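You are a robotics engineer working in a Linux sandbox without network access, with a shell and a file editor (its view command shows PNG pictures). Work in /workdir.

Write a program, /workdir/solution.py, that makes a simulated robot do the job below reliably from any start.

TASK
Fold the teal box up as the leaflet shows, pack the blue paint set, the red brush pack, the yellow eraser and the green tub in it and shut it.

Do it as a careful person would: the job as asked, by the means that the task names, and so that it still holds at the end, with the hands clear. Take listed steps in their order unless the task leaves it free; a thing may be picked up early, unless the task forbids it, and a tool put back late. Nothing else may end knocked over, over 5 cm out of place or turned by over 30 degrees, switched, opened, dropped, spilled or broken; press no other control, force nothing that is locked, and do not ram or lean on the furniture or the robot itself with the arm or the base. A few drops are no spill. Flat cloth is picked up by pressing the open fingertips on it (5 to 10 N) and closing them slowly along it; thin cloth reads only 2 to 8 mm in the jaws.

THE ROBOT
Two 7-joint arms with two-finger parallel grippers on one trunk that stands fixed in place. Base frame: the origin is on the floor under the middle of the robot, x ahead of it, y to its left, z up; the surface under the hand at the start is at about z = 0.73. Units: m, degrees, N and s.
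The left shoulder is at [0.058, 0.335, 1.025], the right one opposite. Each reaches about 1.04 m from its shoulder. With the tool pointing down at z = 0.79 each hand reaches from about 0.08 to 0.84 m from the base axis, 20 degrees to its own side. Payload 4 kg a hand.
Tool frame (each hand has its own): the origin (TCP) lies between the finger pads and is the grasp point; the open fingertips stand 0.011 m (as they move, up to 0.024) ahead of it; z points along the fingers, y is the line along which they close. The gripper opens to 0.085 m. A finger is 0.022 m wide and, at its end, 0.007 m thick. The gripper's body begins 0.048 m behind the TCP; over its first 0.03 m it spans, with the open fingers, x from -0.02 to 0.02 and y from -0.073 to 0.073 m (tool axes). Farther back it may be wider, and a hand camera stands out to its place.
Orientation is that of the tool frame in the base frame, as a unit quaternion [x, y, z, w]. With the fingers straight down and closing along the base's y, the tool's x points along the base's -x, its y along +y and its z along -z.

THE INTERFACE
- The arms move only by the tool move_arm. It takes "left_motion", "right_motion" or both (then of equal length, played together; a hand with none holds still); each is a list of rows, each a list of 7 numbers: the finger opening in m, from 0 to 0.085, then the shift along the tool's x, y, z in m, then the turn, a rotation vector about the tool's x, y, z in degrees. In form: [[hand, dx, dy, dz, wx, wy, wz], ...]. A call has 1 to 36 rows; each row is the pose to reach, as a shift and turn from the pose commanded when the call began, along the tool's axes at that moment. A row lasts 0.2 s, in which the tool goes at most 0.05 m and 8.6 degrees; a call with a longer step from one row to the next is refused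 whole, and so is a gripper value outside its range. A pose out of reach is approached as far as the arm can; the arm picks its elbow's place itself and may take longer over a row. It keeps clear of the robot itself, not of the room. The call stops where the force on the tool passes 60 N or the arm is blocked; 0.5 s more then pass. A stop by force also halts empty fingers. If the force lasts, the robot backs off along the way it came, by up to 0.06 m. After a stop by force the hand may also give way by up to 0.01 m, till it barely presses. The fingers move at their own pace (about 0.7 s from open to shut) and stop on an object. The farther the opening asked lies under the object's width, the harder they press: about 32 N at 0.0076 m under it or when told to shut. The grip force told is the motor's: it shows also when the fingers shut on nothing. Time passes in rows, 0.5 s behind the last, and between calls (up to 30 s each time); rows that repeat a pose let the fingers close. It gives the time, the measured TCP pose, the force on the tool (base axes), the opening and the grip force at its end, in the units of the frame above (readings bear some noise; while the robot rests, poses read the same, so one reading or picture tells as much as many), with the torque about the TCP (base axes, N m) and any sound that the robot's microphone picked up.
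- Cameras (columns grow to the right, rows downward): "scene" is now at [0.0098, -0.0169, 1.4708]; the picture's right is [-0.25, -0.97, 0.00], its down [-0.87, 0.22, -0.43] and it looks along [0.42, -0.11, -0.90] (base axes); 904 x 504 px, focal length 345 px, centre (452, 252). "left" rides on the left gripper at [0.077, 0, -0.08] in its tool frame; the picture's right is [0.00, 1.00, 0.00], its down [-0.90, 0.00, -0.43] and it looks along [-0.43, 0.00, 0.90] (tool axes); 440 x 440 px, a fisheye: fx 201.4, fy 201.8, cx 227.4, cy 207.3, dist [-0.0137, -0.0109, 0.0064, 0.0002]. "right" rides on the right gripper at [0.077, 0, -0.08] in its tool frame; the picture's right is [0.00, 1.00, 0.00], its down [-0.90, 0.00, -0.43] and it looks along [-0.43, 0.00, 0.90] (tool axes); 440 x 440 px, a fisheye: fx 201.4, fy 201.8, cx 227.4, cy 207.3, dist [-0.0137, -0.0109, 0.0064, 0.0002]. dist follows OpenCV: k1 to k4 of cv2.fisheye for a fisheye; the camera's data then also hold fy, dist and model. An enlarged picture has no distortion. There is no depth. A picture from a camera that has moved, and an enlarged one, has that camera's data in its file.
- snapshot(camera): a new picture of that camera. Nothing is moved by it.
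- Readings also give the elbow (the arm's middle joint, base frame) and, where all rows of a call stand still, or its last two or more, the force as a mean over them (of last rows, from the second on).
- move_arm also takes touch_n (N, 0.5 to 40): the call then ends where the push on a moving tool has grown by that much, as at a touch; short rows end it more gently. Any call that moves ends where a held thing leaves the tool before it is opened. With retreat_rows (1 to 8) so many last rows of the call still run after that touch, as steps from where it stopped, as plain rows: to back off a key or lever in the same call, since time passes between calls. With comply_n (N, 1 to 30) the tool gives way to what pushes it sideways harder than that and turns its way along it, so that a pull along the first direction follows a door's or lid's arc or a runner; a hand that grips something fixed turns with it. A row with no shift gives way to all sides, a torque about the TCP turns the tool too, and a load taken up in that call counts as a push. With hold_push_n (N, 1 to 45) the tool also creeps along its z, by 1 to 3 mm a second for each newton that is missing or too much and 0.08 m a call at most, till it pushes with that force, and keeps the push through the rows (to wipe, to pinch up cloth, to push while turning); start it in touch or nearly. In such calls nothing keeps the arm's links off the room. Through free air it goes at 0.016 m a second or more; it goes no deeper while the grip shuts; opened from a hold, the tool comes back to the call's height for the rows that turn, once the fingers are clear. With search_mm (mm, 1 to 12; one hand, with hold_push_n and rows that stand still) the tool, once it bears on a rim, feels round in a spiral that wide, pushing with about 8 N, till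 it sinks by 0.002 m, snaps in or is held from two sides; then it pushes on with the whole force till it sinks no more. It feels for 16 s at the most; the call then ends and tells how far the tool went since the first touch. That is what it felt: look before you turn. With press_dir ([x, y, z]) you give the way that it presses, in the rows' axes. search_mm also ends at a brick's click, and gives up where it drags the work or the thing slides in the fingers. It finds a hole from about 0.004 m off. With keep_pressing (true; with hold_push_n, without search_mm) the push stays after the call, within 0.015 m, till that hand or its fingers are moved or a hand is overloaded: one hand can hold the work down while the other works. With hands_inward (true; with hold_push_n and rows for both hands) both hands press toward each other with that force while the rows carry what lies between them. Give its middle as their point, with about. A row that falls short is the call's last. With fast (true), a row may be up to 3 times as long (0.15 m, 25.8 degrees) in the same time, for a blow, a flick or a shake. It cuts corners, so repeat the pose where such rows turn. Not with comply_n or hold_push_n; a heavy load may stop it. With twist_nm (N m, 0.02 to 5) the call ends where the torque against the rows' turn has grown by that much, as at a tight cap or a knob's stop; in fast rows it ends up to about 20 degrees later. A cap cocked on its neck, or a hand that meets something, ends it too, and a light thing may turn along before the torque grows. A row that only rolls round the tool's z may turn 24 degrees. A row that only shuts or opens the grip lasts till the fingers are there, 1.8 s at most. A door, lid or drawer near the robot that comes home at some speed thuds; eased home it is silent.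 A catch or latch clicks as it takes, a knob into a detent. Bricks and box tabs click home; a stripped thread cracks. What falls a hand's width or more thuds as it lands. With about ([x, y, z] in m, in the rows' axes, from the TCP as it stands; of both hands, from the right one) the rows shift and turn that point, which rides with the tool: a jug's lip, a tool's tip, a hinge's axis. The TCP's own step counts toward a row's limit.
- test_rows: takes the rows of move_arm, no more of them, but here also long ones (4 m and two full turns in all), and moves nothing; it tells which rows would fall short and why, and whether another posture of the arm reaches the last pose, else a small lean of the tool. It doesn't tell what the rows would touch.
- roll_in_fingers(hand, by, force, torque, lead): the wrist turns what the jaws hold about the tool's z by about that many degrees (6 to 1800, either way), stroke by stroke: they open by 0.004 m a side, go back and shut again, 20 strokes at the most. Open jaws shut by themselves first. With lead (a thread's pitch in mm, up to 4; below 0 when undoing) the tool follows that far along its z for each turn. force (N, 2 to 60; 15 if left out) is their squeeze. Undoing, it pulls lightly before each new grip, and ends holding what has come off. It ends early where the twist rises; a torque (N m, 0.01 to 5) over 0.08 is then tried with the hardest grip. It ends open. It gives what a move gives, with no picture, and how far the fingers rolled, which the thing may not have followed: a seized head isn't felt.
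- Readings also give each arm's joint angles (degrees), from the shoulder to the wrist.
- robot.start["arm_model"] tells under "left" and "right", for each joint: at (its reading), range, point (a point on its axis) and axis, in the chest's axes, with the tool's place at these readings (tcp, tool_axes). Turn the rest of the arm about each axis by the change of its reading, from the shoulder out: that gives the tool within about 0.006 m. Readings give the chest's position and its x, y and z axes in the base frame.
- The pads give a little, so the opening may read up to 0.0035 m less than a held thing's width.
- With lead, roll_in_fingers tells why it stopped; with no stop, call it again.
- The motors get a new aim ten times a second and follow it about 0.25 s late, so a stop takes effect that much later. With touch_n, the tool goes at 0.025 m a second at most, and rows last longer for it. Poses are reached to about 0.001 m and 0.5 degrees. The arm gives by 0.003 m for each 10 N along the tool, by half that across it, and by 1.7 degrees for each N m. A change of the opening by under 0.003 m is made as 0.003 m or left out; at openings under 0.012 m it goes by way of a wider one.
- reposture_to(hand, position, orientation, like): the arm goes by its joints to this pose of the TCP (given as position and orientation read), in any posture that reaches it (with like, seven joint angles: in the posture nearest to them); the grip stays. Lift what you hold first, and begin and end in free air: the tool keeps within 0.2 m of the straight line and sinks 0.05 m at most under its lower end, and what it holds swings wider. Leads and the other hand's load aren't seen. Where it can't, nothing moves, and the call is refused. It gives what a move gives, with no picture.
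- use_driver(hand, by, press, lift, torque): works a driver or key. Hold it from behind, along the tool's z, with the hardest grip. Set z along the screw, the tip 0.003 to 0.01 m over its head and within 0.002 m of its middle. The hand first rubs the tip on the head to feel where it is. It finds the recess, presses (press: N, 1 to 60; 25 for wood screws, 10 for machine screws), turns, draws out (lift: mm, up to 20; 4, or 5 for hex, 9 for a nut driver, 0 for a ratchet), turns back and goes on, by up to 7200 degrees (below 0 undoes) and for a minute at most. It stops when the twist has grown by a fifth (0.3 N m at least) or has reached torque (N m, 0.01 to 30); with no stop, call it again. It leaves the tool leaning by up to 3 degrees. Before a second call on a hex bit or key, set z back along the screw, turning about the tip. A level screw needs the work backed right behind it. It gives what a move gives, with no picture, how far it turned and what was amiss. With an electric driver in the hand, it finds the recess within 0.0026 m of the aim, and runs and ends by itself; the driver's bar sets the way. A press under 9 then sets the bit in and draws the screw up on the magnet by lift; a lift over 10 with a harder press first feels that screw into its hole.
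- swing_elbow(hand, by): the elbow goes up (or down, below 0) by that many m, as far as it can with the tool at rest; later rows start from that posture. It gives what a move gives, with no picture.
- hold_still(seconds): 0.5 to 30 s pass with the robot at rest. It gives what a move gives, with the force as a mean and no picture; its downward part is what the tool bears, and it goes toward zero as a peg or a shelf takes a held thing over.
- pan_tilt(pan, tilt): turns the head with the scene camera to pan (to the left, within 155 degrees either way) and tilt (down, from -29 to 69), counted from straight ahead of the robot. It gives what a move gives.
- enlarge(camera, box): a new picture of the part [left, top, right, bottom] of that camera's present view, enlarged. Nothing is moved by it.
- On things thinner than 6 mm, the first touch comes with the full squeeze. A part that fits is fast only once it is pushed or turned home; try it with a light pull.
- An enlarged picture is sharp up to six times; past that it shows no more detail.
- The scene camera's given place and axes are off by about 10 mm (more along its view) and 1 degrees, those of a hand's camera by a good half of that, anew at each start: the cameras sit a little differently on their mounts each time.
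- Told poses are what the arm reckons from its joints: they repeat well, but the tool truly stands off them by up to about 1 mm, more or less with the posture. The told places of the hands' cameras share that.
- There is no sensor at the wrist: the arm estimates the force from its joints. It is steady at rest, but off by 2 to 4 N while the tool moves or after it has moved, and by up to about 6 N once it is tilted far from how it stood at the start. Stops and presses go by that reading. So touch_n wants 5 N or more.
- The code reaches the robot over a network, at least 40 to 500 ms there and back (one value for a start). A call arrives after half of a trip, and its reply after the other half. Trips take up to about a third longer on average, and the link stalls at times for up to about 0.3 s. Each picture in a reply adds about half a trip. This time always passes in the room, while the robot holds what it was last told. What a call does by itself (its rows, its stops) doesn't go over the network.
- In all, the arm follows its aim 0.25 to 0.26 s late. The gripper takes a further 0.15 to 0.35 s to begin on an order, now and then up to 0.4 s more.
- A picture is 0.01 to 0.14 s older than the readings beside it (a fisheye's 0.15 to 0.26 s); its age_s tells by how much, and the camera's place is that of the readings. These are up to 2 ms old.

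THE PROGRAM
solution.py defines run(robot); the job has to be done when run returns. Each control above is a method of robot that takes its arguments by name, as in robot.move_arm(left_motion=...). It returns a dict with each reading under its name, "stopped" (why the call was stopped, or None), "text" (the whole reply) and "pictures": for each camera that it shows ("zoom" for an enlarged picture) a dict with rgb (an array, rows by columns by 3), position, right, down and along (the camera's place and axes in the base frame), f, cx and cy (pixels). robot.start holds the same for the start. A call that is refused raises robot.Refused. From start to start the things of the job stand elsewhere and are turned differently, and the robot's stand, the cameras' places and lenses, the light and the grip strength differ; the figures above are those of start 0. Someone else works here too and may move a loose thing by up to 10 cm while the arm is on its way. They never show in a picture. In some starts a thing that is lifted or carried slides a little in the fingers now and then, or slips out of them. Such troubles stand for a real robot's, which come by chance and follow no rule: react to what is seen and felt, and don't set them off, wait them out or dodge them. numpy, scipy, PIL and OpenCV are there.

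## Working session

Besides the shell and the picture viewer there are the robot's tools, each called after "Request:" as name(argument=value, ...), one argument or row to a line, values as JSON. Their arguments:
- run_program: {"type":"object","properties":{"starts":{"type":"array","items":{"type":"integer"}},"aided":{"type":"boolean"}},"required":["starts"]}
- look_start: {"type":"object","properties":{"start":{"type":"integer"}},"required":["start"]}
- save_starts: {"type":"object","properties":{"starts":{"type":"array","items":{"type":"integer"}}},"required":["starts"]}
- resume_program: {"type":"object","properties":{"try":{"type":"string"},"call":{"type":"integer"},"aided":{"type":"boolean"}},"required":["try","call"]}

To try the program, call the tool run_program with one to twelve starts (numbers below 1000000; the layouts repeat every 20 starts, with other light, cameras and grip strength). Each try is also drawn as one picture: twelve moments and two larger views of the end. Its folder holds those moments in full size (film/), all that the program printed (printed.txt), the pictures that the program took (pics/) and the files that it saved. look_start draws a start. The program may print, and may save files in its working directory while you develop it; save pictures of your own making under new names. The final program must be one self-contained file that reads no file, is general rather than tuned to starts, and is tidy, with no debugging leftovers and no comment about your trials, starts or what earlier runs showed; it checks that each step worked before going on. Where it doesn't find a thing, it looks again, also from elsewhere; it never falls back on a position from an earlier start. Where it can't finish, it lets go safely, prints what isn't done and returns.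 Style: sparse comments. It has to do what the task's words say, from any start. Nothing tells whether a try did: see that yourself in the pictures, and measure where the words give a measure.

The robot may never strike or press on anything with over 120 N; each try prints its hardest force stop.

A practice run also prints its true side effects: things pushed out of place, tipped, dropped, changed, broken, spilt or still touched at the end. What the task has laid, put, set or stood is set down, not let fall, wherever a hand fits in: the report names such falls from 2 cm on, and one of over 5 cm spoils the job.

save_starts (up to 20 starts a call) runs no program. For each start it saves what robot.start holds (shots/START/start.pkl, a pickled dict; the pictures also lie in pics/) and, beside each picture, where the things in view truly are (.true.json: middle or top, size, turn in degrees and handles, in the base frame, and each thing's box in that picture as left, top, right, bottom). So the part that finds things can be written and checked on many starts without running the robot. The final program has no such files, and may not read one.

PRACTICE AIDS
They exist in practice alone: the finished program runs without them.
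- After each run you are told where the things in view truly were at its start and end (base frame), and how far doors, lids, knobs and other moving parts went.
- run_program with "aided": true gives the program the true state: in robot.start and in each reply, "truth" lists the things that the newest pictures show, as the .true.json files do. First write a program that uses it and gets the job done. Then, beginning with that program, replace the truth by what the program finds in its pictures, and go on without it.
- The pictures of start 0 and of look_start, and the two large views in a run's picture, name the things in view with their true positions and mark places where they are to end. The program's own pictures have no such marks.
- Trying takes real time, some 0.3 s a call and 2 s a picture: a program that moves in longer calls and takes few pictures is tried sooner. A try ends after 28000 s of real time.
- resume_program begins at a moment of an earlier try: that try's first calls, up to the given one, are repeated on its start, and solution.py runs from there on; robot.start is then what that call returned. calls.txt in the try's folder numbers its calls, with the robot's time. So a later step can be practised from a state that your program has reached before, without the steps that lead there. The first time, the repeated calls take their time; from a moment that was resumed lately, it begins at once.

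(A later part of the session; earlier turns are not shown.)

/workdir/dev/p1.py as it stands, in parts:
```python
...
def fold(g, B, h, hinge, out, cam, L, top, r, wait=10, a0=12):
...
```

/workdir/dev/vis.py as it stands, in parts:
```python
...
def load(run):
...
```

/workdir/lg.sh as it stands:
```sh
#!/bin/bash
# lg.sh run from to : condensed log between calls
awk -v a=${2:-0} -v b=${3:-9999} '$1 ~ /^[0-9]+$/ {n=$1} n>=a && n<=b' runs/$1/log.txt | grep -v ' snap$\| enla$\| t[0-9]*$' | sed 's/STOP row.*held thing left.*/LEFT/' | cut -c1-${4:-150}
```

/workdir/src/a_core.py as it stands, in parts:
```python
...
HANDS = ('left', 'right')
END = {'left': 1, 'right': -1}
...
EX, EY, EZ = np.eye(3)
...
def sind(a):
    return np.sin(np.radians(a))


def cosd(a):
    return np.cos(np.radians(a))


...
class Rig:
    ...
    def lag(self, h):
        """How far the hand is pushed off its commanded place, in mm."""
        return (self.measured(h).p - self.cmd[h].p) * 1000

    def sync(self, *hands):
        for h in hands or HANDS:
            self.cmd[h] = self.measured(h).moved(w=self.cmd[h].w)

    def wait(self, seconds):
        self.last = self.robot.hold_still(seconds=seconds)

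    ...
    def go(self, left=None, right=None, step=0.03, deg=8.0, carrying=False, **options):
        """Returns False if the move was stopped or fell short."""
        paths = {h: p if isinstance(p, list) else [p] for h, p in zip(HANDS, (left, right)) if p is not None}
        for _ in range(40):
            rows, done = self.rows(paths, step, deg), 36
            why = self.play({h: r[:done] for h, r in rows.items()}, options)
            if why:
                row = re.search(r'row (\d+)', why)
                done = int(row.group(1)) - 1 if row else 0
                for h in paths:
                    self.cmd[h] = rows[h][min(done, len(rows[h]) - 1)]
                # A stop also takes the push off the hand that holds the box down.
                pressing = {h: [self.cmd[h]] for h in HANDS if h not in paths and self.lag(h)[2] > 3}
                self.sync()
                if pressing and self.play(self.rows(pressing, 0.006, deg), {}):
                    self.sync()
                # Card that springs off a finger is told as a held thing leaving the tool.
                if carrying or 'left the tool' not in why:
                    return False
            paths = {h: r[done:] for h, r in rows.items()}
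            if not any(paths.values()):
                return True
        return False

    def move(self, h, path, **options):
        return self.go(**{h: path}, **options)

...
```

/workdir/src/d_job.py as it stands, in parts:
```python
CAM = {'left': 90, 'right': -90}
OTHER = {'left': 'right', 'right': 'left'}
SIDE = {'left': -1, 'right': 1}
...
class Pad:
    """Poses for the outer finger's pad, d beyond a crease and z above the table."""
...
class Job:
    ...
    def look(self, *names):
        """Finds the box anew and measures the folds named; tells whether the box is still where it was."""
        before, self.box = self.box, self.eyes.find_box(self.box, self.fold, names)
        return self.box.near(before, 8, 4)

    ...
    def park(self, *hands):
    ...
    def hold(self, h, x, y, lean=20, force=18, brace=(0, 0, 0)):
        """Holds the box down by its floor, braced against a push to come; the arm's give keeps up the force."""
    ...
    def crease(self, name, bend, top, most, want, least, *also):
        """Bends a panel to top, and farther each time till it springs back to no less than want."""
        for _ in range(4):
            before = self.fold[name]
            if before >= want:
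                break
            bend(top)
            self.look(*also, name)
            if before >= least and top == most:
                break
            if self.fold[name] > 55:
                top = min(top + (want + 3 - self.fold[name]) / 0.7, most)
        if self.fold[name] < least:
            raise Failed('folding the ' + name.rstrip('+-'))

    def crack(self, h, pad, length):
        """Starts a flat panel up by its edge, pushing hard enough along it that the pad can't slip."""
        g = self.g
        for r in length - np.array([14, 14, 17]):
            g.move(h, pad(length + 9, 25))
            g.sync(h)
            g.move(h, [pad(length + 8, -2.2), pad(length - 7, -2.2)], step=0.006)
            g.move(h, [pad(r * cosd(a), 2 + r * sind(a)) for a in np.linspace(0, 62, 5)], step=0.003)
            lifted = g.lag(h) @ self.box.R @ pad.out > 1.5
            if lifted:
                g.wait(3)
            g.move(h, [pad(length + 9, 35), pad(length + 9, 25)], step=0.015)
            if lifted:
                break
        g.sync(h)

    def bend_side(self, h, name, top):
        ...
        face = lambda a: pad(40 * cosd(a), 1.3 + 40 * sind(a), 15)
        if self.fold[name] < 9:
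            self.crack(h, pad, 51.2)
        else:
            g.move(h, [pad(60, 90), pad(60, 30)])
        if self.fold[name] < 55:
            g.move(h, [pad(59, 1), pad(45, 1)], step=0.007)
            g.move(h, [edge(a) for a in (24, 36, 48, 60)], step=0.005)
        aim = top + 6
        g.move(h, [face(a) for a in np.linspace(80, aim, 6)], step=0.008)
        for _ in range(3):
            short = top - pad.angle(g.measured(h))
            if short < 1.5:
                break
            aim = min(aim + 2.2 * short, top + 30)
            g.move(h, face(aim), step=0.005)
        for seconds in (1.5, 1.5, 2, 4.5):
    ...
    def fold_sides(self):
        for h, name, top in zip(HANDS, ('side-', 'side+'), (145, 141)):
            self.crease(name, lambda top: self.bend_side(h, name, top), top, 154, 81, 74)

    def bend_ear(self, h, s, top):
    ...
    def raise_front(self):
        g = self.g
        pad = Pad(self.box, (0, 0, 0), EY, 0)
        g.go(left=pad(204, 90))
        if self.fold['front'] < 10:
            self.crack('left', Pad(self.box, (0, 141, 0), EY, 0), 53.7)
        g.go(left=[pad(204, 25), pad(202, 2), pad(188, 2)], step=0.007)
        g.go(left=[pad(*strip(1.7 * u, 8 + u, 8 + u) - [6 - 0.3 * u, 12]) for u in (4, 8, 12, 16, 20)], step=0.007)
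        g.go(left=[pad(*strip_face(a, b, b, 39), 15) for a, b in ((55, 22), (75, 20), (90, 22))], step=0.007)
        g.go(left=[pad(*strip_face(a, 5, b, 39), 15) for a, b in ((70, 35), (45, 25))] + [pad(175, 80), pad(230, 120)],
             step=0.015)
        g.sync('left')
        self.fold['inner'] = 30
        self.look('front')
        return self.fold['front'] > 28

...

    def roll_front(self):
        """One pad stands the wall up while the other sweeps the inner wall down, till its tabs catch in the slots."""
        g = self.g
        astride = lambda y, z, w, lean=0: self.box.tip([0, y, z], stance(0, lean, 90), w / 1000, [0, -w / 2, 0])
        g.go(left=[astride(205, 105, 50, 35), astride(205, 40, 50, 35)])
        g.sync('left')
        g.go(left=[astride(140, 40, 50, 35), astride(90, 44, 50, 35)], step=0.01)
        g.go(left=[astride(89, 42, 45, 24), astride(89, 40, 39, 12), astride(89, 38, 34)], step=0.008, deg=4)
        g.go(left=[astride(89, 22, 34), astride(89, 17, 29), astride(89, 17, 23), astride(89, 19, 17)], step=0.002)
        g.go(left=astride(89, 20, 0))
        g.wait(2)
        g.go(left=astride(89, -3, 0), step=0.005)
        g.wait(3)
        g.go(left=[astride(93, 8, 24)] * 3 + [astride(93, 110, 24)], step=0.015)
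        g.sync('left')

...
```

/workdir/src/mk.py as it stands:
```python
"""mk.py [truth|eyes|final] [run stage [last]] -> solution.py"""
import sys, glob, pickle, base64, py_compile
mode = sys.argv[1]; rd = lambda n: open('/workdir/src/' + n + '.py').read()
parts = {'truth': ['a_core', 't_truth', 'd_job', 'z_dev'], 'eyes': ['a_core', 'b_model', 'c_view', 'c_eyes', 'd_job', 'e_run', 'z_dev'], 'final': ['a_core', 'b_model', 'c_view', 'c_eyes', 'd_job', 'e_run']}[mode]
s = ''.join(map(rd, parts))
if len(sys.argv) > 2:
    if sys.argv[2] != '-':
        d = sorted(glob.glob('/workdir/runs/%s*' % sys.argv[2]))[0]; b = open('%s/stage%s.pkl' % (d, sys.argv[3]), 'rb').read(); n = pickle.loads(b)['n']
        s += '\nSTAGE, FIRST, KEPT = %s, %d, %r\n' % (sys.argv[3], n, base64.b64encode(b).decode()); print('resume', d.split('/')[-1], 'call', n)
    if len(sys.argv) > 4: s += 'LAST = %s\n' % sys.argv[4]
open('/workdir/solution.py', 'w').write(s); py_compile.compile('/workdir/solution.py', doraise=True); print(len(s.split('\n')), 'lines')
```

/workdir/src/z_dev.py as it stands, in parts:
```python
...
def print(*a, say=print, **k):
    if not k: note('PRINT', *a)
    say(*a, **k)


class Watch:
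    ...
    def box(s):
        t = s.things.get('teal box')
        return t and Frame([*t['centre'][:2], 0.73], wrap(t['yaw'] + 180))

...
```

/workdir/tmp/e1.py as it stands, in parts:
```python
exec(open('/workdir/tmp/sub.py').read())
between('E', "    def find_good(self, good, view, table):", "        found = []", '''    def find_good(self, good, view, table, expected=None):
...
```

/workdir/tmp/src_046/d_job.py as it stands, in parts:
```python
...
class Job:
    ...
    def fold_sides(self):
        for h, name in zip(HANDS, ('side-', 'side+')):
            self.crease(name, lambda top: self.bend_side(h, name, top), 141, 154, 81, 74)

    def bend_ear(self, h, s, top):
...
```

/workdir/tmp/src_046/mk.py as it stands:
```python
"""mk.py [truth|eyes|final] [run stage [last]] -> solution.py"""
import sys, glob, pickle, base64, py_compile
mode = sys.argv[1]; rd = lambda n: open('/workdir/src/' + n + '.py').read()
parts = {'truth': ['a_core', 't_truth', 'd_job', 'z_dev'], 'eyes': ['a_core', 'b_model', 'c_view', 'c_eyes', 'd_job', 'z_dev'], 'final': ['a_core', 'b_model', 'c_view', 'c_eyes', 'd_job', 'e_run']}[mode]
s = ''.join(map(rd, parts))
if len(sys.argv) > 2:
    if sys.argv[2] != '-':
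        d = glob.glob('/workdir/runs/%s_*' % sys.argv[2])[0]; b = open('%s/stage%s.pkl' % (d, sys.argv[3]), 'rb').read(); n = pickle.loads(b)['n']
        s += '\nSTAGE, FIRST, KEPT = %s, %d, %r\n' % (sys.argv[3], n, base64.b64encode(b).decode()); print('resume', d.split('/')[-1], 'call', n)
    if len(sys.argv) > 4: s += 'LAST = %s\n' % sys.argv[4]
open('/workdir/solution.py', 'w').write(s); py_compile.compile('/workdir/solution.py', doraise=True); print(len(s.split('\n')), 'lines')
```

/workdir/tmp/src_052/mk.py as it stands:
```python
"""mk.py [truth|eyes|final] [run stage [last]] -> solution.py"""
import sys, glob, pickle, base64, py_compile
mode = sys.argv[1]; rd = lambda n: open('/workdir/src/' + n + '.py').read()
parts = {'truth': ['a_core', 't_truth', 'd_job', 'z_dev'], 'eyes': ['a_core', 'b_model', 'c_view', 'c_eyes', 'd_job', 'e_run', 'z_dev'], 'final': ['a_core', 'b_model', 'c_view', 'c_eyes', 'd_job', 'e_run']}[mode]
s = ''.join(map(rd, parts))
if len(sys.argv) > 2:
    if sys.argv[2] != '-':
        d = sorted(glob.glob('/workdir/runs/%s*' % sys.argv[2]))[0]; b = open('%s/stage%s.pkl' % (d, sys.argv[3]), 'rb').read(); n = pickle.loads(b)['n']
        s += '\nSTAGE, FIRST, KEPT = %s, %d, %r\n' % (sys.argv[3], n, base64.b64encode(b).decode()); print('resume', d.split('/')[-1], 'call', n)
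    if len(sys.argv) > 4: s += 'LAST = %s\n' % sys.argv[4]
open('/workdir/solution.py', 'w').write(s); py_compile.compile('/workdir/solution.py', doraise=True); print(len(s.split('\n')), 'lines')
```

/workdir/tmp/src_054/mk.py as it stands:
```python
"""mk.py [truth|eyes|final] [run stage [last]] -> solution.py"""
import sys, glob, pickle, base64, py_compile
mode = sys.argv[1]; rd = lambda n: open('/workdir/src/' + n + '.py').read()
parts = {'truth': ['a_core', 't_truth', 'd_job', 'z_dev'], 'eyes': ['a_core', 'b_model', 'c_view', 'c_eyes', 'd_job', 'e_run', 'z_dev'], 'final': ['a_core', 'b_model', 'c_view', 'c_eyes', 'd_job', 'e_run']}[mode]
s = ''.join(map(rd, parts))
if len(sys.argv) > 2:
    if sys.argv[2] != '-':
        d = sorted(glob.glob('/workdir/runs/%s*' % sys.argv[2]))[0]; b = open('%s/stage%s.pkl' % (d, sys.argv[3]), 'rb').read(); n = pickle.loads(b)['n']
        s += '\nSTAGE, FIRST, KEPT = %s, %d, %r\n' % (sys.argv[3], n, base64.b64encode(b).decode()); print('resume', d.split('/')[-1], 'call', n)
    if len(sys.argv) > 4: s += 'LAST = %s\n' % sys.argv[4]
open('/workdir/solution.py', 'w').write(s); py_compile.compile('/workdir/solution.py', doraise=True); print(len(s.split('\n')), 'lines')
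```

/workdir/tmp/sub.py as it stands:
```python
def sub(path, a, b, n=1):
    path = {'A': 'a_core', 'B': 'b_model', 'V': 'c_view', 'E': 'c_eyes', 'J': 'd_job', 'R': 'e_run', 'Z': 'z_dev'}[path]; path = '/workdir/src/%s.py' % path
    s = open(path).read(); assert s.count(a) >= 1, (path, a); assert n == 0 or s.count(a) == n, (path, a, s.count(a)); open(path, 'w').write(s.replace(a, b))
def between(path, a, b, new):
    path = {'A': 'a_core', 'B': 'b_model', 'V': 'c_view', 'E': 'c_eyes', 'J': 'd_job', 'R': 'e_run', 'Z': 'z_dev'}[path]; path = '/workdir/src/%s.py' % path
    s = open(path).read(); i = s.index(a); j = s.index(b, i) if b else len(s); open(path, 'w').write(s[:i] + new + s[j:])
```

```bash
cd /workdir && grep -a 'crack:892\|Trouble\|saw S\|hard\|STOP.*force\|MOVED\|== stage' runs/062_start41/log.txt | cut -c1-165 | head -70
```

```text
== stage 0 survey (after call 0)
  7 feel_table:790 t34 R10(9,-2,2.7) e(1,0,33) w0.0 g35 STOP row 13 right: force on tool changed by as mu
== stage 1 place_blank (after call 28)
== stage 2 fold_sides (after call 46)
 56 crack:892 t141 L-10(-84,35,38.6) w30.0 box(5,-1 y-2 t0)
 60 crack:892 t150 L-10(-84,35,37.6) w30.0
 64 crack:892 t160 L-10(-83,35,35.6) w30.0 box(7,0 y-3 t0)
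    saw S- -0/0
 88 crack:892 t211 L-6(-84,35,38.8) w30.0 box(5,-0 y-2 t0)
 92 crack:892 t220 L-6(-84,35,38.2) w30.0
 96 crack:892 t230 L-6(-82,35,35.5) w30.0 box(7,1 y-3 t0)
    saw S- -0/0
119 crack:892 t278 L-4(-84,35,38.2) w30.0 box(5,0 y-2 t0)
123 crack:892 t288 L-6(-84,35,37.2) w30.0
127 crack:892 t297 L-4(-83,35,35.5) w30.0 box(8,1 y-3 t0)
    saw S- -0/0
150 crack:892 t346 L-4(-84,36,38.5) w30.0 box(4,-0 y-2 t0)
154 crack:892 t355 L-4(-84,35,38.2) w30.0 box(6,0 y-3 t0)
158 crack:892 t365 L-4(-82,34,35.1) w30.0 box(9,1 y-4 t0)
    saw S- -0/0
PRINT Trouble: folding the side
185 crack:892 t427 L0(-84,35,39.1) w30.0 box(5,-0 y-2 t0)
189 crack:892 t436 L0(-85,35,37.8) w30.0 R24(20,-54,5.5) e(7,1,12) F(1,-0,26) w52.4 g8 box(7,0 y-2 t0)
193 crack:892 t446 L0(-83,34,35.1) w30.0 box(9,1 y-3 t0)
    saw S- -0/0
216 crack:892 t495 L0(-84,34,38.3) w30.0 box(5,-1 y-2 t0)
220 crack:892 t504 L0(-84,34,38.1) w30.0
224 crack:892 t514 L0(-83,34,35.8) w30.0 box(8,0 y-3 t0)
    saw S- -0/0
247 crack:892 t563 L2(-84,35,38.4) w30.0 box(6,-0 y-2 t0)
251 crack:892 t572 L2(-84,35,38.4) w30.0
255 crack:892 t582 L2(-83,35,34.7) w30.0 box(9,2 y-3 t0)
    saw S- -0/0
278 crack:892 t630 L2(-84,35,38.3) w30.0 box(5,1 y-2 t0)
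282 crack:892 t640 L2(-84,35,37.4) w30.0 box(7,2 y-3 t0)
286 crack:892 t650 L2(-83,35,35.6) w30.0 R22(21,-53,5.5) e(8,2,11) F(3,0,24) w51.7 g7 box(10,1 y-4 t0)
    saw S- -0/0
PRINT Trouble: folding the side
313 crack:892 t712 L6(-84,35,38.6) w30.0 box(6,1 y-1 t0)
317 crack:892 t722 L4(-84,35,37.5) w30.0 R18(20,-53,5.5) e(7,2,12) F(2,-1,25) w52.1 g8
321 crack:892 t731 L4(-82,35,35.9) w30.0 box(9,2 y-3 t0)
    saw S- -0/0
345 crack:892 t782 L6(-84,36,38.3) w30.0 box(6,0 y-2 t0)
349 crack:892 t792 L6(-84,35,38.1) w30.0 R22(19,-53,5.7) e(7,2,13) F(2,-1,26) w52.4 g8
353 crack:892 t801 L8(-83,34,34.8) w30.0 box(9,2 y-3 t0)
    saw S- -0/0
376 crack:892 t849 L8(-84,35,38.7) w30.0 R20(19,-54,5.6) e(7,1,12) F(3,-3,26) w52.4 g8 box(5,0 y-2 t0)
380 crack:892 t858 L8(-84,35,37.8) w30.0
384 crack:892 t868 L8(-83,35,35.6) w30.0 box(9,2 y-3 t0)
    saw S- -0/0
407 crack:892 t918 L8(-84,36,38.0) w30.0 R20(19,-54,5.6) e(7,1,13) F(2,-2,27) w52.4 g9 box(5,1 y-1 t0) S- 4
411 crack:892 t927 L8(-89,34,36.5) e(-4,-1,-2) F(-6,-1,0) w30.8 g4 S- 54
    saw S- 86/86
438 crack:892 t984 R24(95,-38,42.9) e(10,-3,5) F(13,-4,7) w31.2 g5 box(-1,-1 y-1 t0) S+ 51
    saw S+ 87/87
== stage 3 fold_ears (after call 452)
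    saw S- 83/83 EF- 90/89
    saw S+ 87/87 EF+ -13/-13
479 bend_ear:948 t1073 R22(-0,-50,7.4) e(2,0,7) F(-3,-4,10) w49.8 STOP row 1 right: force on tool passed its limit 
    saw S+ 87/87 EF+ -13/-13
    saw S+ 87/87 EF+ -13/-13
    saw S+ 87/87 EF+ -13/-13
PRINT Trouble: folding the front ear
    saw S+ 87/87 EF+ -13/-13
534 bend_ear:949 t1186 R22(2,-50,7.4) e(3,1,6) F(0,-4,10) w48.6 STOP row 1 right: force on tool passed its limit 
    saw S+ 87/87 EF+ -13/-13
    saw S+ 87/87 EF+ -13/-13
    saw S+ 87/87 EF+ -13/-13
PRINT Trouble: folding the front ear
    saw S+ 87/87 EF+ -13/-13
```

```bash
cd /workdir && for d in runs/060* runs/062*; do echo "$(basename $d) $(grep -a -m1 -o ' g[0-9]*' $d/log.txt | head -1)"; grep -a -A2 -m1 'crack:891' $d/log.txt | cut -c1-120 | head -2; done
```

```text
060_start33  g17
 54 crack:891 t133 L-8(-116,33,4.2) e(-5,-2,3) F(-5,0,6) w31.6 g3
 55 crack:892 t138 L-8(-94,36,39.5) e(-9,1,1) F(-13,5,7) w33.1 g7 box(5,1 y-2 t0) S- 44
060_start35  g18
 52 crack:891 t137 L-8(-116,33,4.7) e(-4,-2,4) F(-7,3,7) w31.5 g3
 53 crack:892 t141 L-8(-95,35,40.0) e(-10,0,2) F(-14,7,5) w33.6 g7 box(5,1 y-1 t0) S- 44
060_start38  g23
 54 crack:891 t127 L-10(-116,35,0.4) e(-5,-0,-1) F(-5,-1,-2) w31.1 g3
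 55 crack:892 t131 L-8(-90,34,39.1) e(-5,-1,1) F(-5,2,2) w31.1 g4 box(3,-1 y-0 t0) S- 58
060_start39  g30
 52 crack:891 t117 L-8(-116,35,-0.0) e(-5,0,-1) F(-7,2,-0) w30.8 g4
 53 crack:892 t121 L-8(-89,34,38.4) e(-5,-1,0) F(-6,-1,-1) w30.8 g3 box(4,-0 y-1 t0) S- 56
060_start43  g18
 54 crack:891 t126 L-10(-116,33,4.6) e(-5,-2,4) F(-7,0,9) w30.8 g3
 55 crack:892 t130 L-10(-84,34,38.6) w30.0 box(4,1 y-1 t0) S- 8
060_start51  g17
 53 crack:891 t133 L0(-117,35,0.5) e(-6,-0,-0) F(-8,-0,1) w31.1 g3
 54 crack:892 t138 L0(-89,34,38.6) e(-4,-1,1) F(-7,-0,4) w31.1 g3 box(4,1 y-1 t0) S- 58
062_start30  g22
 52 crack:891 t124 L-2(-116,36,-0.0) e(-5,1,-1) F(-9,-0,1) w30.7 g4
 53 crack:892 t128 L0(-89,35,38.0) e(-4,-0,-0) F(-9,-0,2) w30.7 g4 box(4,1 y-1 t0) S- 56
062_start32  g35
 72 crack:891 t169 L-6(-118,33,3.9) e(-6,-2,3) F(-11,2,6) w30.8 g4
 73 crack:892 t174 L-8(-84,35,37.6) w30.0 box(5,-0 y-1 t0) S- 6
062_start34  g28
 52 crack:891 t138 L-8(-116,35,0.6) e(-5,-1,-0) F(-8,-0,4) w30.7 g3
 53 crack:892 t143 L-8(-89,34,38.4) e(-4,-1,0) F(-7,-2,2) w30.7 g3 box(4,0 y-2 t0) S- 57
062_start40  g26
 54 crack:891 t130 L-8(-116,35,0.3) e(-4,-0,-1) F(-6,2,2) w30.7 g4
 55 crack:892 t135 L-8(-89,34,38.1) e(-4,-1,0) F(-6,0,2) w30.7 g3 box(4,1 y-1 t0) S- 57
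062_start41  g36
 55 crack:891 t136 L-10(-118,33,4.4) e(-6,-1,4) F(-9,-1,7) w30.8 g4
 56 crack:892 t141 L-10(-84,35,38.6) w30.0 box(5,-1 y-2 t0)
062_start45  g33
 55 crack:891 t133 L-18(-117,34,3.4) e(-6,-1,3) F(-8,0,7) w30.8 g4
 56 crack:892 t137 L-18(-95,37,39.3) e(-10,2,1) F(-14,3,9) w31.6 g6 box(4,-0 y-2 t0) S- 46
062_start47  g23
 52 crack:891 t121 L-6(-116,33,4.8) e(-4,-1,4) F(-5,2,8) w30.8 g3
 53 crack:892 t125 L-6(-84,35,38.0) w30.0 box(4,2 y-1 t0)
062_start71  g18
 54 crack:891 t125 L0(-116,34,0.5) e(-5,-1,-0) F(-7,1,-0) w31.6 g3
 55 crack:892 t130 L0(-89,33,38.0) e(-4,-2,-0) F(-7,0,1) w31.6 g3 box(5,-1 y-1 t0) S- 57
```

```bash
cd /workdir && ./lg.sh 062_start41 440 492 200 | cut -c1-200
```

```text
440 crack:896 t990 R28(127,-35,28.0) w30.0 S+ 26
441 bend_side:913 t992 R26(112,-35,3.9) w30.0 S+ 16
442 bend_side:914 t995 R26(88,-35,35.1) e(2,0,1) F(5,1,-2) w30.4 g2 S+ 61
443 bend_side:916 t998 R26(37,-35,32.4) e(3,0,5) F(5,-1,10) w30.4 S+ 137 EB+ -4 EF+ -4
444 bend_side:922 t999 R26(37,-34,27.8) e(6,0,8) F(7,-2,13) w30.8 g3 S+ 142 EB+ -15 EF+ -15
445 bend_side:924 t1001 S+ 145 EB+ -24 EF+ -24
446 bend_side:924 t1003 EB+ -26 EF+ -26
448 bend_side:924 t1011 EB+ -28 EF+ -28
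449 bend_side:929 t1014 R26(87,-36,83.4) w30.0 S+ 87 EB+ -13 EF+ -13
450 park:746 t1015 L22(-17,55,63.6) e(-17,-108,-48) w50.2 R26(88,-35,85.2) e(93,135,-25) w30.0 LEFT
451 park:746 t1018 L14(-0,170,110.4) w50.2 R16(-0,-169,110.8) w30.0
    saw S+ 87/87
== stage 3 fold_ears (after call 452)
453 hold:756 t1021 R24(-1,-51,81.9) w50.2
455 hold:759 t1024 R22(-2,-50,14.4) e(-2,-0,0) w50.2
456 hold:762 t1025 R22(0,-51,7.1) e(0,-1,8) F(-3,-2,20) w51.3 g4
457 hold:764 t1026 R22(0,-51,7.0) e(0,-1,7) F(-3,-2,19) w51.3 g4
459 bend_ear:948 t1031 L24(-122,118,13.5) w0.0 g36
460 bend_ear:949 t1034 L28(-47,52,13.9) w0.0 g36 box(2,-0 y-1 t0) EF- 152 S- 84
462 bend_ear:951 t1045 L28(-49,116,83.2) w0.0 g36 EF- 89
463 bend_ear:952 t1046 L30(0,190,110.1) w0.0 g36
    saw S- 83/83 EF- 90/89
465 bend_ear:948 t1049 L-90(23,173,103.5) e(-100,49,91) w0.0 g36 box(-0,0 y0 t0)
466 bend_ear:948 test
    SHORT {'left': [33.0, 77.0, -30.0, 5.0, 26.0, 98.0, 3.0]} left hand would fall short: row 1 (row 1: joint 4 at its end (1 is at the shoulder); short by 0.14 m and 13.0 degrees; no clear posture re
467 bend_ear:948 t1050 R22(-0,-50,6.8) e(2,0,6) F(-4,-4,31) w52.1 g9
468 bend_ear:949 t1052 L-90(26,171,99.3) e(-22,114,86) w0.0 g36
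469 bend_ear:949 test
    SHORT {'left': [33.0, 79.0, -29.0, 2.0, 24.0, 99.0, 4.0]} left hand would fall short: row 1 (row 1: joint 4 at its end (1 is at the shoulder); short by 0.06 m and 5.0 degrees; no clear posture rea
470 bend_ear:949 t1053 R22(-1,-50,6.4) e(1,0,6) F(-4,-6,45) w53.2 g13
472 bend_ear:951 t1064 L-90(37,96,45.5) e(-11,-21,-38) w0.0 g36
473 bend_ear:951 test
    SHORT {'left': [36.0, 84.0, -22.0, 2.0, 9.0, 94.0, 2.0]} left hand would fall short: row 1 (row 1: joint 4 at its end (1 is at the shoulder); short by 0.041 m and 5.0 degrees; no clear posture rea
474 bend_ear:951 t1066 R22(-1,-49,6.3) e(1,1,5) F(-4,-5,55) w53.6 g18
475 bend_ear:952 t1068 L20(0,189,109.0) w0.0 g36
    saw S+ 87/87 EF+ -13/-13
477 bend_ear:948 t1071 L-90(23,173,102.6) e(-100,49,90) w0.0 g36
478 bend_ear:948 test
    SHORT {'left': [34.0, 78.0, -13.0, 4.0, 9.0, 99.0, 5.0]} left hand would fall short: row 1 (row 1: joint 4 at its end (1 is at the shoulder); short by 0.139 m and 14.0 degrees; no clear posture re
479 bend_ear:948 t1073 R22(-0,-50,7.4) e(2,0,7) F(-3,-4,10) w49.8 STOP row 1 right: force on tool passed its limit 
480 bend_ear:949 t1075 L-90(26,171,98.6) e(-21,113,86) w0.0 g36
481 bend_ear:949 test
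    SHORT {'left': [33.0, 78.0, -11.0, 5.0, 6.0, 98.0, 5.0]} left hand would fall short: row 1 (row 1: joint 4 at its end (1 is at the shoulder); short by 0.048 m and 5.0 degrees; no clear posture rea
483 bend_ear:951 t1086 L-90(37,87,38.1) e(-11,-30,-45) w0.0 g36
484 bend_ear:951 test
    SHORT {'left': [36.0, 84.0, 1.0, 1.0, -15.0, 95.0, 2.0]} left hand would fall short: row 1 (row 1: joint 4 at its end (1 is at the shoulder); short by 0.047 m and 4.0 degrees; no clear posture rea
485 bend_ear:952 t1088 L-4(-1,190,110.0) w0.0 g36
    saw S+ 87/87 EF+ -13/-13
487 bend_ear:948 t1091 L-90(22,175,104.7) e(-100,51,92) w0.0 g36
488 bend_ear:948 test
    SHORT {'left': [34.0, 78.0, 6.0, 2.0, -10.0, 100.0, 5.0]} left hand would fall short: row 1 (row 1: joint 4 at its end (1 is at the shoulder); short by 0.141 m and 13.0 degrees; no clear posture r
489 bend_ear:949 t1093 L-90(25,171,98.6) e(-22,113,86) w0.0 g36
490 bend_ear:949 test
    SHORT {'left': [34.0, 78.0, 6.0, 2.0, -10.0, 100.0, 5.0]} left hand would fall short: row 1 (row 1: joint 4 at its end (1 is at the shoulder); short by 0.048 m and 5.0 degrees; no clear posture re
492 bend_ear:951 t1105 L-90(38,89,40.5) e(-10,-28,-43) w0.0 g36
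```

```bash
cd /workdir && grep -a 'saw S\|saw F\|Trouble\|MOVED\|hard' runs/062_start47/log.txt | head -12 | tr '\n' ';'; echo; awk '/== stage 4/{p=1} p' runs/062_start47/log.txt | grep -v ' snap$\| enla$\| t[0-9]*$' | head -44 | cut -c1-170
```

```text
    saw S- -0/0;    saw S- -0/0;    saw S- 83/83;    saw S+ 86/86;    saw S- 80/80 EF- 89/92;    saw S+ 82/82 EF+ 86/87;    saw S- 81/81 EB- 93/91;    saw S+ 82/82 EB+ 92/90;    saw S- 84/84 S+ 87/86;    saw F 40/40;    saw F 49/52;    saw F 49/52;
== stage 4 fold_front (after call 208)
209 hold:756 t467 R38(0,-26,84.2) w50.1
211 hold:759 t469 R38(0,-25,15.5) w50.1
212 hold:762 t470 R38(0,-25,8.5) e(0,1,8) F(-0,1,16) w51.2 g4
213 hold:764 t471 R38(0,-25,8.2) e(0,-2,12) F(-2,-7,29) w53.2 g9
215 raise_front:977 t475 L24(-1,189,93.2) w30.0
216 crack:889 t476 L24(-1,188,28.6) w30.0
217 crack:891 t478 L22(2,179,4.7) e(2,6,4) F(1,9,9) w31.2 g4
218 crack:892 t483 L22(2,154,47.1) e(2,8,7) F(-2,13,14) w32.4 g6 I54 T6
219 crack:895 t487 I58 T4
220 crack:896 t488 L24(0,189,28.1) w30.0 I29 T1
221 raise_front:980 t490 L24(-0,174,5.1) w30.4 I23 T-1
222 raise_front:981 t494 L24(-0,118,77.7) F(0,5,1) w30.4 I55 T11 F31
223 raise_front:982 t498 L24(-0,44,91.7) w30.0 I49 T8 F84 EF+ 89
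224 raise_front:983 t501 L24(-0,216,122.9) w30.0 I29 EF+ 87 T1 F40
    saw F 40/40
226 bend_top:995 t506 L18(-0,160,43.2) w0.0 g23
227 bend_top:997 t511 L-2(1,93,67.6) e(0,3,1) F(1,7,1) w0.0 g19 I36 T7 F91 EF+ 94
228 bend_top:999 t514 L-2(1,82,57.6) e(1,1,27) F(-12,13,41) w0.0 g19 T59 I30 EF- 106 EF+ 116
229 bend_top:1000 t521 T68 I21 EF+ 110 S- 86
230 bend_top:1002 t523 L-2(0,132,125.6) w0.0 g22 I30 S- 84 T37 F52 EF- 92 EF+ 87
231 roll_front:1014 t527 L38(-0,185,54.3) w50.1
232 roll_front:1016 t530 L34(0,70,58.0) w50.4 T41 I33 F87 EF+ 89
233 roll_front:1017 t532 L14(-0,72,42.4) e(-0,0,4) F(-1,5,8) w34.5 g2 T57 I62 F91 EF- 94 EF+ 95 S- 85
234 roll_front:1018 t537 L14(1,81,21.0) e(1,1,2) w18.5 g4 T61 I104 EF+ 90 EF- 90 S- 87
235 roll_front:1019 t538 L12(-1,85,19.9) e(-1,-4,0) w9.6 g29 T64 I116 S+ 88
237 roll_front:1021 t542 L12(-0,86,18.0) e(-0,-3,21) F(-9,5,32) w9.6 g29
238 roll_front:1022 t546 I113 T67
239 roll_front:1023 t548 L14(0,81,109.9) w24.1 I67 S- 84 S+ 86 T37 F52 EF+ 87
240 park:746 t551 L-4(0,171,110.4) w24.1
241 set_elbow:211 t553 L10(0,171,110.2) w24.1
    saw F 49/52
243 roll_front:1014 t557 L50(-0,184,53.9) ELBOW0.41 w50.1
244 roll_front:1016 t560 L46(1,71,59.2) w50.4 F87 EF+ 89
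245 roll_front:1017 t563 L28(0,73,40.0) e(0,1,2) w33.5 T41 I83 F90 EF- 93 EF+ 92
246 roll_front:1018 t566 L28(1,80,22.4) e(1,-1,3) w20.8 g12 T49 I111 EF+ 90 EF- 90 S- 86
247 roll_front:1019 t568 L28(1,85,21.8) e(1,-4,2) w9.2 g29 T59 I120 S+ 88
249 roll_front:1021 t572 L28(2,85,18.3) e(2,-4,22) F(-6,5,33) w9.2 g28
250 roll_front:1022 t576 I117 T62 S- 88
251 roll_front:1023 t578 L28(-0,81,110.2) w24.1 I70 S- 84 S+ 86 T37 F52 EF+ 87
252 park:746 t581 L12(0,170,110.5) w24.1
    saw F 49/52
254 roll_front:1014 t586 L50(-0,184,53.7) ELBOW0.42 w50.1
255 roll_front:1016 t589 L46(0,71,58.1) w50.4 R38(-1,-25,8.0) e(1,-0,11) F(-1,-3,27) w52.4 g8 F86 EF+ 89
```

```bash
cd /workdir && for r in 060_start33 060_start39 060_start35 060_start38; do echo $r; awk '/== stage 4/{p=1} /== stage 5/{p=0} p' runs/$r/log.txt | grep -a 'bend_top\|roll_front\|seat\|saw' | grep -v ' t[0-9]*$' | sed 's/ t[0-9]* / /; s/^ *[0-9]* //; s/ELBOW[0-9.]* //; s/L-\?[0-9]*(/(/' | sed -n '3,14p' | cut -c1-120; done; grep -a -c MOVED runs/05[4-9]*/log.txt runs/06*/log.txt | grep -v ':0'
```

```text
060_start33
bend_top:992 (0,92,67.4) e(0,2,1) w0.0 g11 I35 T6 F90
bend_top:994 (0,81,54.7) e(0,-0,24) F(-9,10,35) w0.0 g12 T76 I30 EF+ 94 EF- 95
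bend_top:995 T90 I27 S- 89 S+ 89
bend_top:997 (-0,132,124.8) w0.0 g16 S- 88 S+ 87 T51 F52 EF- 90 EF+ 89
roll_front:1009 (-0,185,54.5) w49.9
roll_front:1011 (1,70,58.5) w50.3 I30 F86
roll_front:1012 (1,73,39.7) e(1,1,2) w32.0 T78 I43 F90 EF+ 93
roll_front:1013 (1,73,31.6) e(1,-8,12) w32.4 R38(1,-26,8.4) e(2,-2,13) w48.8 T86 I47 S+ 89 STOP row 5 left: held thing l
roll_front:1013 R38(-0,-26,7.8) e(1,-1,12) F(-3,-6,36) w53.8 g13 T84 I45
roll_front:1013 (1,79,19.2) w21.5 g12 T95 I65 F89 EF+ 90 S- 90
roll_front:1014 (-0,82,19.6) e(-0,-7,-0) F(5,-8,-3) w19.5 g17 R38(-0,-24,7.9) e(1,1,12) F(-2,-2,36) w53.4 g11 box(-0,4 y
roll_front:1015 T87 I77
060_start39
bend_top:992 (0,91,67.2) w0.0 g26 I36 T6 F90 EF+ 90
bend_top:994 (1,80,55.3) e(1,-1,24) F(-12,11,34) w0.0 g27 T68 I27 EF+ 97 EF- 101
bend_top:995 T80 I20 S+ 88
bend_top:997 (-0,130,126.2) w0.0 g30 I29 S+ 86 T44 F52 EF- 89 EF+ 87
roll_front:1009 (0,184,54.4) w50.3
roll_front:1011 (-0,70,58.4) w50.3 I30 F86 EF+ 89
roll_front:1012 (-0,72,40.2) e(-0,0,2) w32.4 T72 I48 F90 EF+ 94
roll_front:1013 (0,79,19.6) w19.5 g13 T91 I71 F89 EF+ 90 S+ 89
roll_front:1014 (-1,86,21.7) e(-1,-3,2) w9.7 g22 box(-1,3 y0 t0) T70 I110
roll_front:1015 R40(0,-23,8.2) e(1,0,11) F(-3,-1,27) w51.1 g7
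roll_front:1016 (-1,86,20.3) e(-1,-3,24) F(-10,6,35) w9.7 g34 T80 I100 !! heard click, click
roll_front:1018 (0,80,110.4) w24.6
060_start35
bend_top:992 (1,92,67.2) e(1,2,0) F(2,6,2) w0.0 g11 I36 T7 F90 EF+ 90
bend_top:994 (1,80,54.7) e(1,-1,24) F(-9,12,39) w0.0 g10 T79 I28 EF+ 94 EF- 96
bend_top:995 T92 I26 EF- 94 S+ 90
bend_top:997 (0,131,126.1) w0.0 g17 I29 S+ 88 T52 F52 EF- 90 EF+ 88
roll_front:1009 (-0,184,55.1) w50.3
roll_front:1011 (0,71,59.0) F(0,5,-2) w50.7 I30 F86
roll_front:1012 (1,72,41.6) e(1,0,4) F(-0,4,5) w32.9 g2 T77 I42 F90 EF+ 90
roll_front:1013 (2,79,20.1) e(2,-1,1) w21.3 g11 T96 I64 F89 S- 90 S+ 90
roll_front:1014 (0,81,19.9) e(0,-8,0) F(4,-11,-3) w20.3 g18 R40(-0,-24,8.3) e(1,-0,14) F(-3,-3,31) w53.6 g9 T93 I68
roll_front:1015 box(1,3 y0 t0) T89 I74
roll_front:1016 (1,82,17.9) e(1,-7,21) F(-6,2,30) w19.9 g18
roll_front:1017 T87 I76
060_start38
bend_top:992 (1,91,67.7) w0.0 g18 I30 T4 F90 EF+ 90 EF- 90
bend_top:994 (1,78,53.6) e(0,-3,23) F(-8,7,34) w0.0 g18 T80 I25 EF+ 95 EF- 96 S+ 88
bend_top:995 T91 EF- 94
bend_top:997 (-0,131,124.7) w0.0 g22 S+ 86 T51 F52 EF- 87 EF+ 87
roll_front:1009 (1,185,54.4) w49.7
roll_front:1011 (0,70,58.4) w50.0 I27 F85 EF- 89 EF+ 89
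roll_front:1012 (0,71,40.4) e(0,-1,2) w33.7 T79 I40 F89 EF+ 92
roll_front:1013 (0,77,18.6) e(0,-3,-1) F(3,-6,-2) w21.2 g12 T96 I64 EF+ 90 S+ 90
roll_front:1014 (-1,82,19.1) e(-1,-7,-1) F(3,-12,-4) w19.6 g22 R38(1,-22,8.0) e(2,2,11) F(0,-0,28) w52.7 g5 box(0,2 y1 t
roll_front:1015 T84 I81
roll_front:1016 (-1,84,19.5) e(-1,-5,23) F(-8,3,34) w16.0 g28 T78 I90
roll_front:1017 I92 S+ 88
runs/054_start10/log.txt:1
runs/054_start4/log.txt:1
runs/054_start7/log.txt:2
runs/055_start12/log.txt:1
runs/055_start16/log.txt:1
runs/055_start17/log.txt:1
runs/059_start29/log.txt:1
runs/060_start51/log.txt:3
runs/062_start32/log.txt:2
```

```bash
cd /workdir && for r in 060_start33 060_start35 060_start38; do echo $r; awk '/== stage 4/{p=1} /== stage 5/{p=0} p' runs/$r/log.txt | grep -a 'bend_top\|roll_front\|seat\|saw' | grep -v ' t[0-9]*$' | sed 's/ t[0-9]* / /; s/^ *[0-9]* //; s/ELBOW[0-9.]* //; s/L-\?[0-9]*(/(/; s/R[0-9]*(.*w5[0-9.]* g[0-9]*//' | sed -n '15,25p' | cut -c1-100; done; grep -a -B1 MOVED runs/055*/log.txt runs/059*/log.txt runs/062*/log.txt runs/054_start{10,4}/log.txt | grep -v '^--' | cut -c6-110
```

```text
060_start33
roll_front:1016 (0,83,17.5) e(0,-6,21) F(-5,2,29) w19.5 g17
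roll_front:1017 I79
roll_front:1018 (-0,81,110.5) w23.8 I45 S- 88 S+ 87 T54 F52
saw F 49/52
roll_front:1009 (1,185,54.2) w50.3 box(0,1 y0 t0)
roll_front:1011 (0,70,58.8) w50.7 F86
roll_front:1012 (0,73,39.1) w32.4 T69 I55 F90 EF+ 93
roll_front:1013 (0,80,17.5) e(0,-0,-2) w19.1 g5 T84 I81 F89 EF+ 90 S+ 89
roll_front:1014 (-0,85,18.7) e(-1,-4,-1) F(5,-6,-6) w9.7 g17 T70 I110
roll_front:1016 (1,85,13.7) e(0,-3,17) F(-5,3,25) w9.7 g18 I99 T81 !! heard click, click
roll_front:1018 (-0,81,110.0) w23.8
060_start35
roll_front:1018 (-0,81,110.9) w23.9 I44 S- 88 S+ 88 T55 F52 EF+ 88
saw F 50/52
roll_front:1009 (-1,185,54.2) w50.0 box(1,1 y-0 t0)
roll_front:1011 (1,71,58.6) F(1,5,-1) w50.3 F85
roll_front:1012 (1,72,38.2) w34.8 T72 I52 F88 EF+ 90
roll_front:1013 (1,80,16.8) e(1,-1,-2) w19.9 g9 I79 T86
roll_front:1014 (-0,85,18.7) e(-0,-4,-1) F(3,-6,-0) w9.7 g13 T70 I110
roll_front:1016 (1,85,12.6) e(1,-4,16) F(-4,2,24) w9.7 g18 I99 T82 !! heard click, click
roll_front:1018 (1,81,109.5) w23.6
saw F 90/90
seat_front:1025 (-0,82,61.8) w0.0 g17
060_start38
roll_front:1018 (0,81,111.1) w25.2 I52 S+ 86 T54 F52 EF+ 87 EF- 87
saw F 50/52
roll_front:1009 (-1,185,54.0) w50.0 box(-0,-1 y0 t0)
roll_front:1011 (1,71,58.8) w50.4 F83 EF+ 89 EF- 89
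roll_front:1012 (1,72,39.7) e(1,0,2) w34.4 T65 I59 F87
roll_front:1013 (1,78,18.0) e(0,-2,-1) F(2,-5,-4) w17.6 g4 T81 I86 F89 S+ 88
roll_front:1014 (-1,82,21.3) e(-1,-7,2) w12.1 g20 R38(1,-26,8.7) e(2,2,12) F(2,-4,5) w50.0 T70 I105 
roll_front:1014  I110
roll_front:1014 (-0,83,21.4) e(-1,-6,2) F(4,-7,0) w9.2 g25
roll_front:1016 (-0,83,20.0) e(-1,-6,23) F(-5,3,35) w9.5 g26 T81 I99 !! heard click, click
roll_front:1018 (-0,81,110.2) w24.5
055_start12/log.txt- 38 place_blank:840 enla
055_start12/log.txt:    saw MOVED to 0.473 -0.270 8
055_start16/log.txt- 38 place_blank:840 enla
055_start16/log.txt:    saw MOVED to 0.391 -0.128 23
055_start17/log.txt-257 put:1196 enla
055_start17/log.txt:    saw MOVED to 0.474 -0.239 3
059_start29/log.txt- 46 place_blank:842 enla
059_start29/log.txt:    saw MOVED to 0.468 -0.174 -16
062_start32/log.txt- 38 place_blank:851 enla
062_start32/log.txt:    saw MOVED to 0.474 -0.269 9
062_start32/log.txt- 50 place_blank:851 enla
062_start32/log.txt:    saw MOVED to 0.460 -0.197 -2
054_start10/log.txt- 43 place_blank:800 enla
054_start10/log.txt:    saw MOVED to 0.511 -0.216 -3
054_start4/log.txt- 43 place_blank:800 enla
054_start4/log.txt:    saw MOVED to 0.365 -0.148 0
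```

```bash
cd /workdir && cat > tmp/t21.py <<'E'
import glob,pickle,numpy as np
for d in sorted(glob.glob('runs/05[459]*')+glob.glob('runs/06[02]*')):
    try: idx=pickle.load(open(d+'/index.pkl','rb'))
    except Exception: continue
    first={};out=[]
    for e in idx:
        for n in ('blue paint set','red brush pack','yellow eraser','green tub','starter goods board'):
            t=e['things'].get(n)
            if not t: continue
            c=np.array(t['centre'])
            if n in first and first[n] is not None and np.linalg.norm(c-first[n])>0.008:
                if 'put' not in e['where']: out.append((n.split()[1],e['n'],e['where'][-4:-2],(c-first[n]).round(3).tolist()))
                first[n]=None
            first.setdefault(n,c)
    if out: print(d[5:],out)
E
python3 tmp/t21.py | cut -c1-260
```

```text
054_start10 [('tub', 354, ['pack', 'pack_good'], [-0.045, -0.07, 0.0])]
054_start4 [('eraser', 272, ['pack', 'pack_good'], [0.081, 0.042, 0.0])]
054_start7 [('tub', 406, ['pack', 'pack_good'], [0.034, -0.083, 0.0])]
055_start0 [('brush', 246, ['pack', 'pack_good'], [-0.108, -0.267, -0.012])]
055_start17 [('brush', 236, ['pack', 'pack_good'], [-0.062, -0.425, -0.012])]
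062_start71 [('eraser', 286, ['pack', 'pack_good'], [-0.045, 0.025, 0.0])]
```

```bash
cd /workdir && cat > tmp/e.py <<'E'
exec(open('tmp/sub.py').read())
between('J', "    def crack(self", "        aim = top + 6", '''    def crack(self, h, crease, out, cam, length):
        """Starts a flat panel up by its edge, pushing hard enough along it that the pad can't slip."""
        g = self.g
        for r in length - np.array([14, 16, 18]):
            pad = Pad(self.box, crease, out, cam)
            g.move(h, pad(length + 9, 25))
            g.sync(h)
            g.move(h, [pad(length + 8, -2.2), pad(length - 7, -2.2)], step=0.006)
            g.move(h, [pad(r * cosd(a), 2 + r * sind(a)) for a in np.linspace(0, 62, 5)], step=0.003)
            lifted = g.lag(h) @ self.box.R @ out > 1.5
            if lifted:
                g.wait(3)
            g.move(h, [pad(length + 9, 35), pad(length + 9, 25)], step=0.015)
            g.sync(h)
            self.look()
            if lifted:
                return

    def bend_side(self, h, name, top):
        g, s = self.g, SIDE[h]
        where = [s * 81.5, END[h] * 35, 0], s * EX, CAM[h]
        g.move(h, Pad(self.box, *where)(60, 90))
        self.hold(OTHER[h], -s * 18, -END[h] * 8, force=30, brace=({-1: -6, 1: 2}[s], 0, 0))
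        if self.fold[name] < 9:
            self.crack(h, *where, 51.2)
            self.look(name)
            if self.fold[name] < 9:
                return self.park()
        pad = Pad(self.box, *where)
        edge = lambda a: pad(51.2 * cosd(a) - 7, 1 + 46 * (sind(a) - sind(12)))
        face = lambda a: pad(40 * cosd(a), 1.3 + 40 * sind(a), 15)
        g.move(h, pad(60, 30))
        if self.fold[name] < 55:
            g.move(h, [pad(59, 1), pad(45, 1)], step=0.007)
            g.move(h, [edge(a) for a in (24, 36, 48, 60)], step=0.005)
''')
sub('J', """        for h, name, top in zip(HANDS, ('side-', 'side+'), (145, 141)):
            self.crease(name, lambda top: self.bend_side(h, name, top), top, 154, 81, 74)
""", """        for h, name in zip(HANDS, ('side-', 'side+')):
            self.crease(name, lambda top: self.bend_side(h, name, top), 144, 154, 84.7, 74)
""")
sub('J', "self.crack('left', Pad(self.box, (0, 141, 0), EY, 0), 53.7)", "self.crack('left', (0, 141, 0), EY, 0, 53.7)")
sub('J', "    def roll_front(self):", "    def roll_front(self, press):")
sub('J', "g.go(left=astride(89, -3, 0), step=0.005)", "g.go(left=astride(89, 20 - press, 0), step=0.005)")
sub('J', """        for _ in range(4):
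            self.roll_front()
""", """        for press in (23, 26, 31, 35):
            self.roll_front(press)
""")
sub('A', """                pressing = {h: [self.cmd[h]] for h in HANDS if h not in paths and self.lag(h)[2] > 3}
                self.sync()
""", """                halted = HANDS if self.last['stopped'] else paths
                pressing = {h: [self.cmd[h]] for h in halted if h not in paths and self.lag(h)[2] > 3}
                self.sync(*halted)
""")
E
python3 tmp/e.py; python3 src/mk.py eyes; python3 dev/dry.py 1 4 5 11 2>&1 | cut -c1-220; cat dev/dry.py | head -60
```

```text
1546 lines
call 50 hands 14 mm attempt:1369>fold_sides:940>crease:877><lambda>:940>bend_side:922>go2:1526>play2:1513>play:143
call 52 hands 12 mm attempt:1369>fold_sides:940>crease:877><lambda>:940>bend_side:934>go2:1526>play2:1513>play:143
call 56 hands 14 mm attempt:1369>fold_sides:940>crease:877><lambda>:940>bend_side:935>go2:1526>play2:1513>play:143
dry 1 257 calls, 735 s
call 50 hands 14 mm attempt:1369>fold_sides:940>crease:877><lambda>:940>bend_side:922>go2:1526>play2:1513>play:143
call 52 hands 12 mm attempt:1369>fold_sides:940>crease:877><lambda>:940>bend_side:934>go2:1526>play2:1513>play:143
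call 56 hands 14 mm attempt:1369>fold_sides:940>crease:877><lambda>:940>bend_side:935>go2:1526>play2:1513>play:143
call 105 hands 14 mm attempt:1369>fold_ears:976>fold_ear_pair:963>crease:877><lambda>:963>bend_ear:955>go2:1526>play2:1513>play:143
dry 4 258 calls, 741 s
call 0 reach right 0.002 q[-4.0, 14.0, -10.0, 92.0, 2.0, 74.0, 173.0] attempt:1369>survey:800>go2:1526>play2:1513>play:143
call 48 hands 14 mm attempt:1369>fold_sides:940>crease:877><lambda>:940>bend_side:922>go2:1526>play2:1513>play:143
call 50 hands 12 mm attempt:1369>fold_sides:940>crease:877><lambda>:940>bend_side:934>go2:1526>play2:1513>play:143
call 54 hands 14 mm attempt:1369>fold_sides:940>crease:877><lambda>:940>bend_side:935>go2:1526>play2:1513>play:143
call 102 hands 14 mm attempt:1369>fold_ears:976>fold_ear_pair:963>crease:877><lambda>:963>bend_ear:955>go2:1526>play2:1513>play:143
dry 5 253 calls, 725 s
call 48 hands 14 mm attempt:1369>fold_sides:940>crease:877><lambda>:940>bend_side:922>go2:1526>play2:1513>play:143
call 50 hands 12 mm attempt:1369>fold_sides:940>crease:877><lambda>:940>bend_side:934>go2:1526>play2:1513>play:143
call 54 hands 14 mm attempt:1369>fold_sides:940>crease:877><lambda>:940>bend_side:935>go2:1526>play2:1513>play:143
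dry 11 252 calls, 718 s
"""python3 dev/dry.py starts...: kinematic dry run of solution.py with stubbed eyes"""
import sys, os, json, glob, runpy, traceback, numpy as np
sys.path.insert(0, '/workdir/dev'); from fake import Fake
os.makedirs('/workdir/tmp/dry', exist_ok=True); os.chdir('/workdir/tmp/dry')
for n in map(int, sys.argv[1:]):
    open('log.txt', 'w'); G = runpy.run_path('/workdir/solution.py'); G = G['run'].__globals__; f = Fake(n); T = {t['name']: t for t in f.start['truth']}
    E, J, Frame = G['Eyes'], G['Job'], G['Frame']; placed = set()
    def stack(): return [x.name for x in traceback.extract_stack()]
    def find_box(s, box, fold, names):
        st = stack()
        for k in names:
            fold[k] = {'flap': 80 if 'fold_lid' in st or 'shut' in st else 5, 'back': 0 if fold['lid'] < 5 and fold['back'] < 5 else 40, 'lid': 22 if fold['lid'] < 5 else 15,
                       'front': 90 if 'front_stands' in st else 40, 'inner': 26}.get(k, 88)
        if 'shut' in st and s.robot.n > getattr(s, 'n0', 1e9) + 8: fold.update(back=90, lid=90)
        if 'shut' in st and not hasattr(s, 'n0'): s.n0 = s.robot.n
        return box
    def find_good(s, g, view, z, *a):
        st = stack()
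        if g.name in placed: b = s.robot.job.box; return G['Seen'](Frame(b.world([*g.place, 2.6]), b.yaw + g.heading), g.size, 0)
        return G['Seen'](Frame([*T[g.name]['centre'][:2], 0.742], T[g.name]['yaw'] + 90 * ('eraser' in g.name)), g.size, 0)
    def find_held(s, g, view, held): placed.add(g.name); return held.at
    E.calibrate = lambda s, box, views: box; E.find_box, E.find_good, E.find_held = find_box, find_good, find_held
    J.holding = lambda s: True; pinch = J.pinch; J.pinch = lambda s, q: pinch(s, q) or True
    lag = G['Rig'].lag; G['Rig'].lag = lambda s, h: {'hold': np.array([0, 0, 8.]), 'bend_top': np.array([0, 0, 22.]), '<dictcomp>': np.array([6. * G['SIDE'][h], 0, 0]), 'carry': np.array([6. * G['SIDE'][h], 0, 0])}.get(stack()[-3], lag(s, h))
    G['run'](f); print('dry', n, '%d calls, %.0f s' % (f.n, f.t))
```

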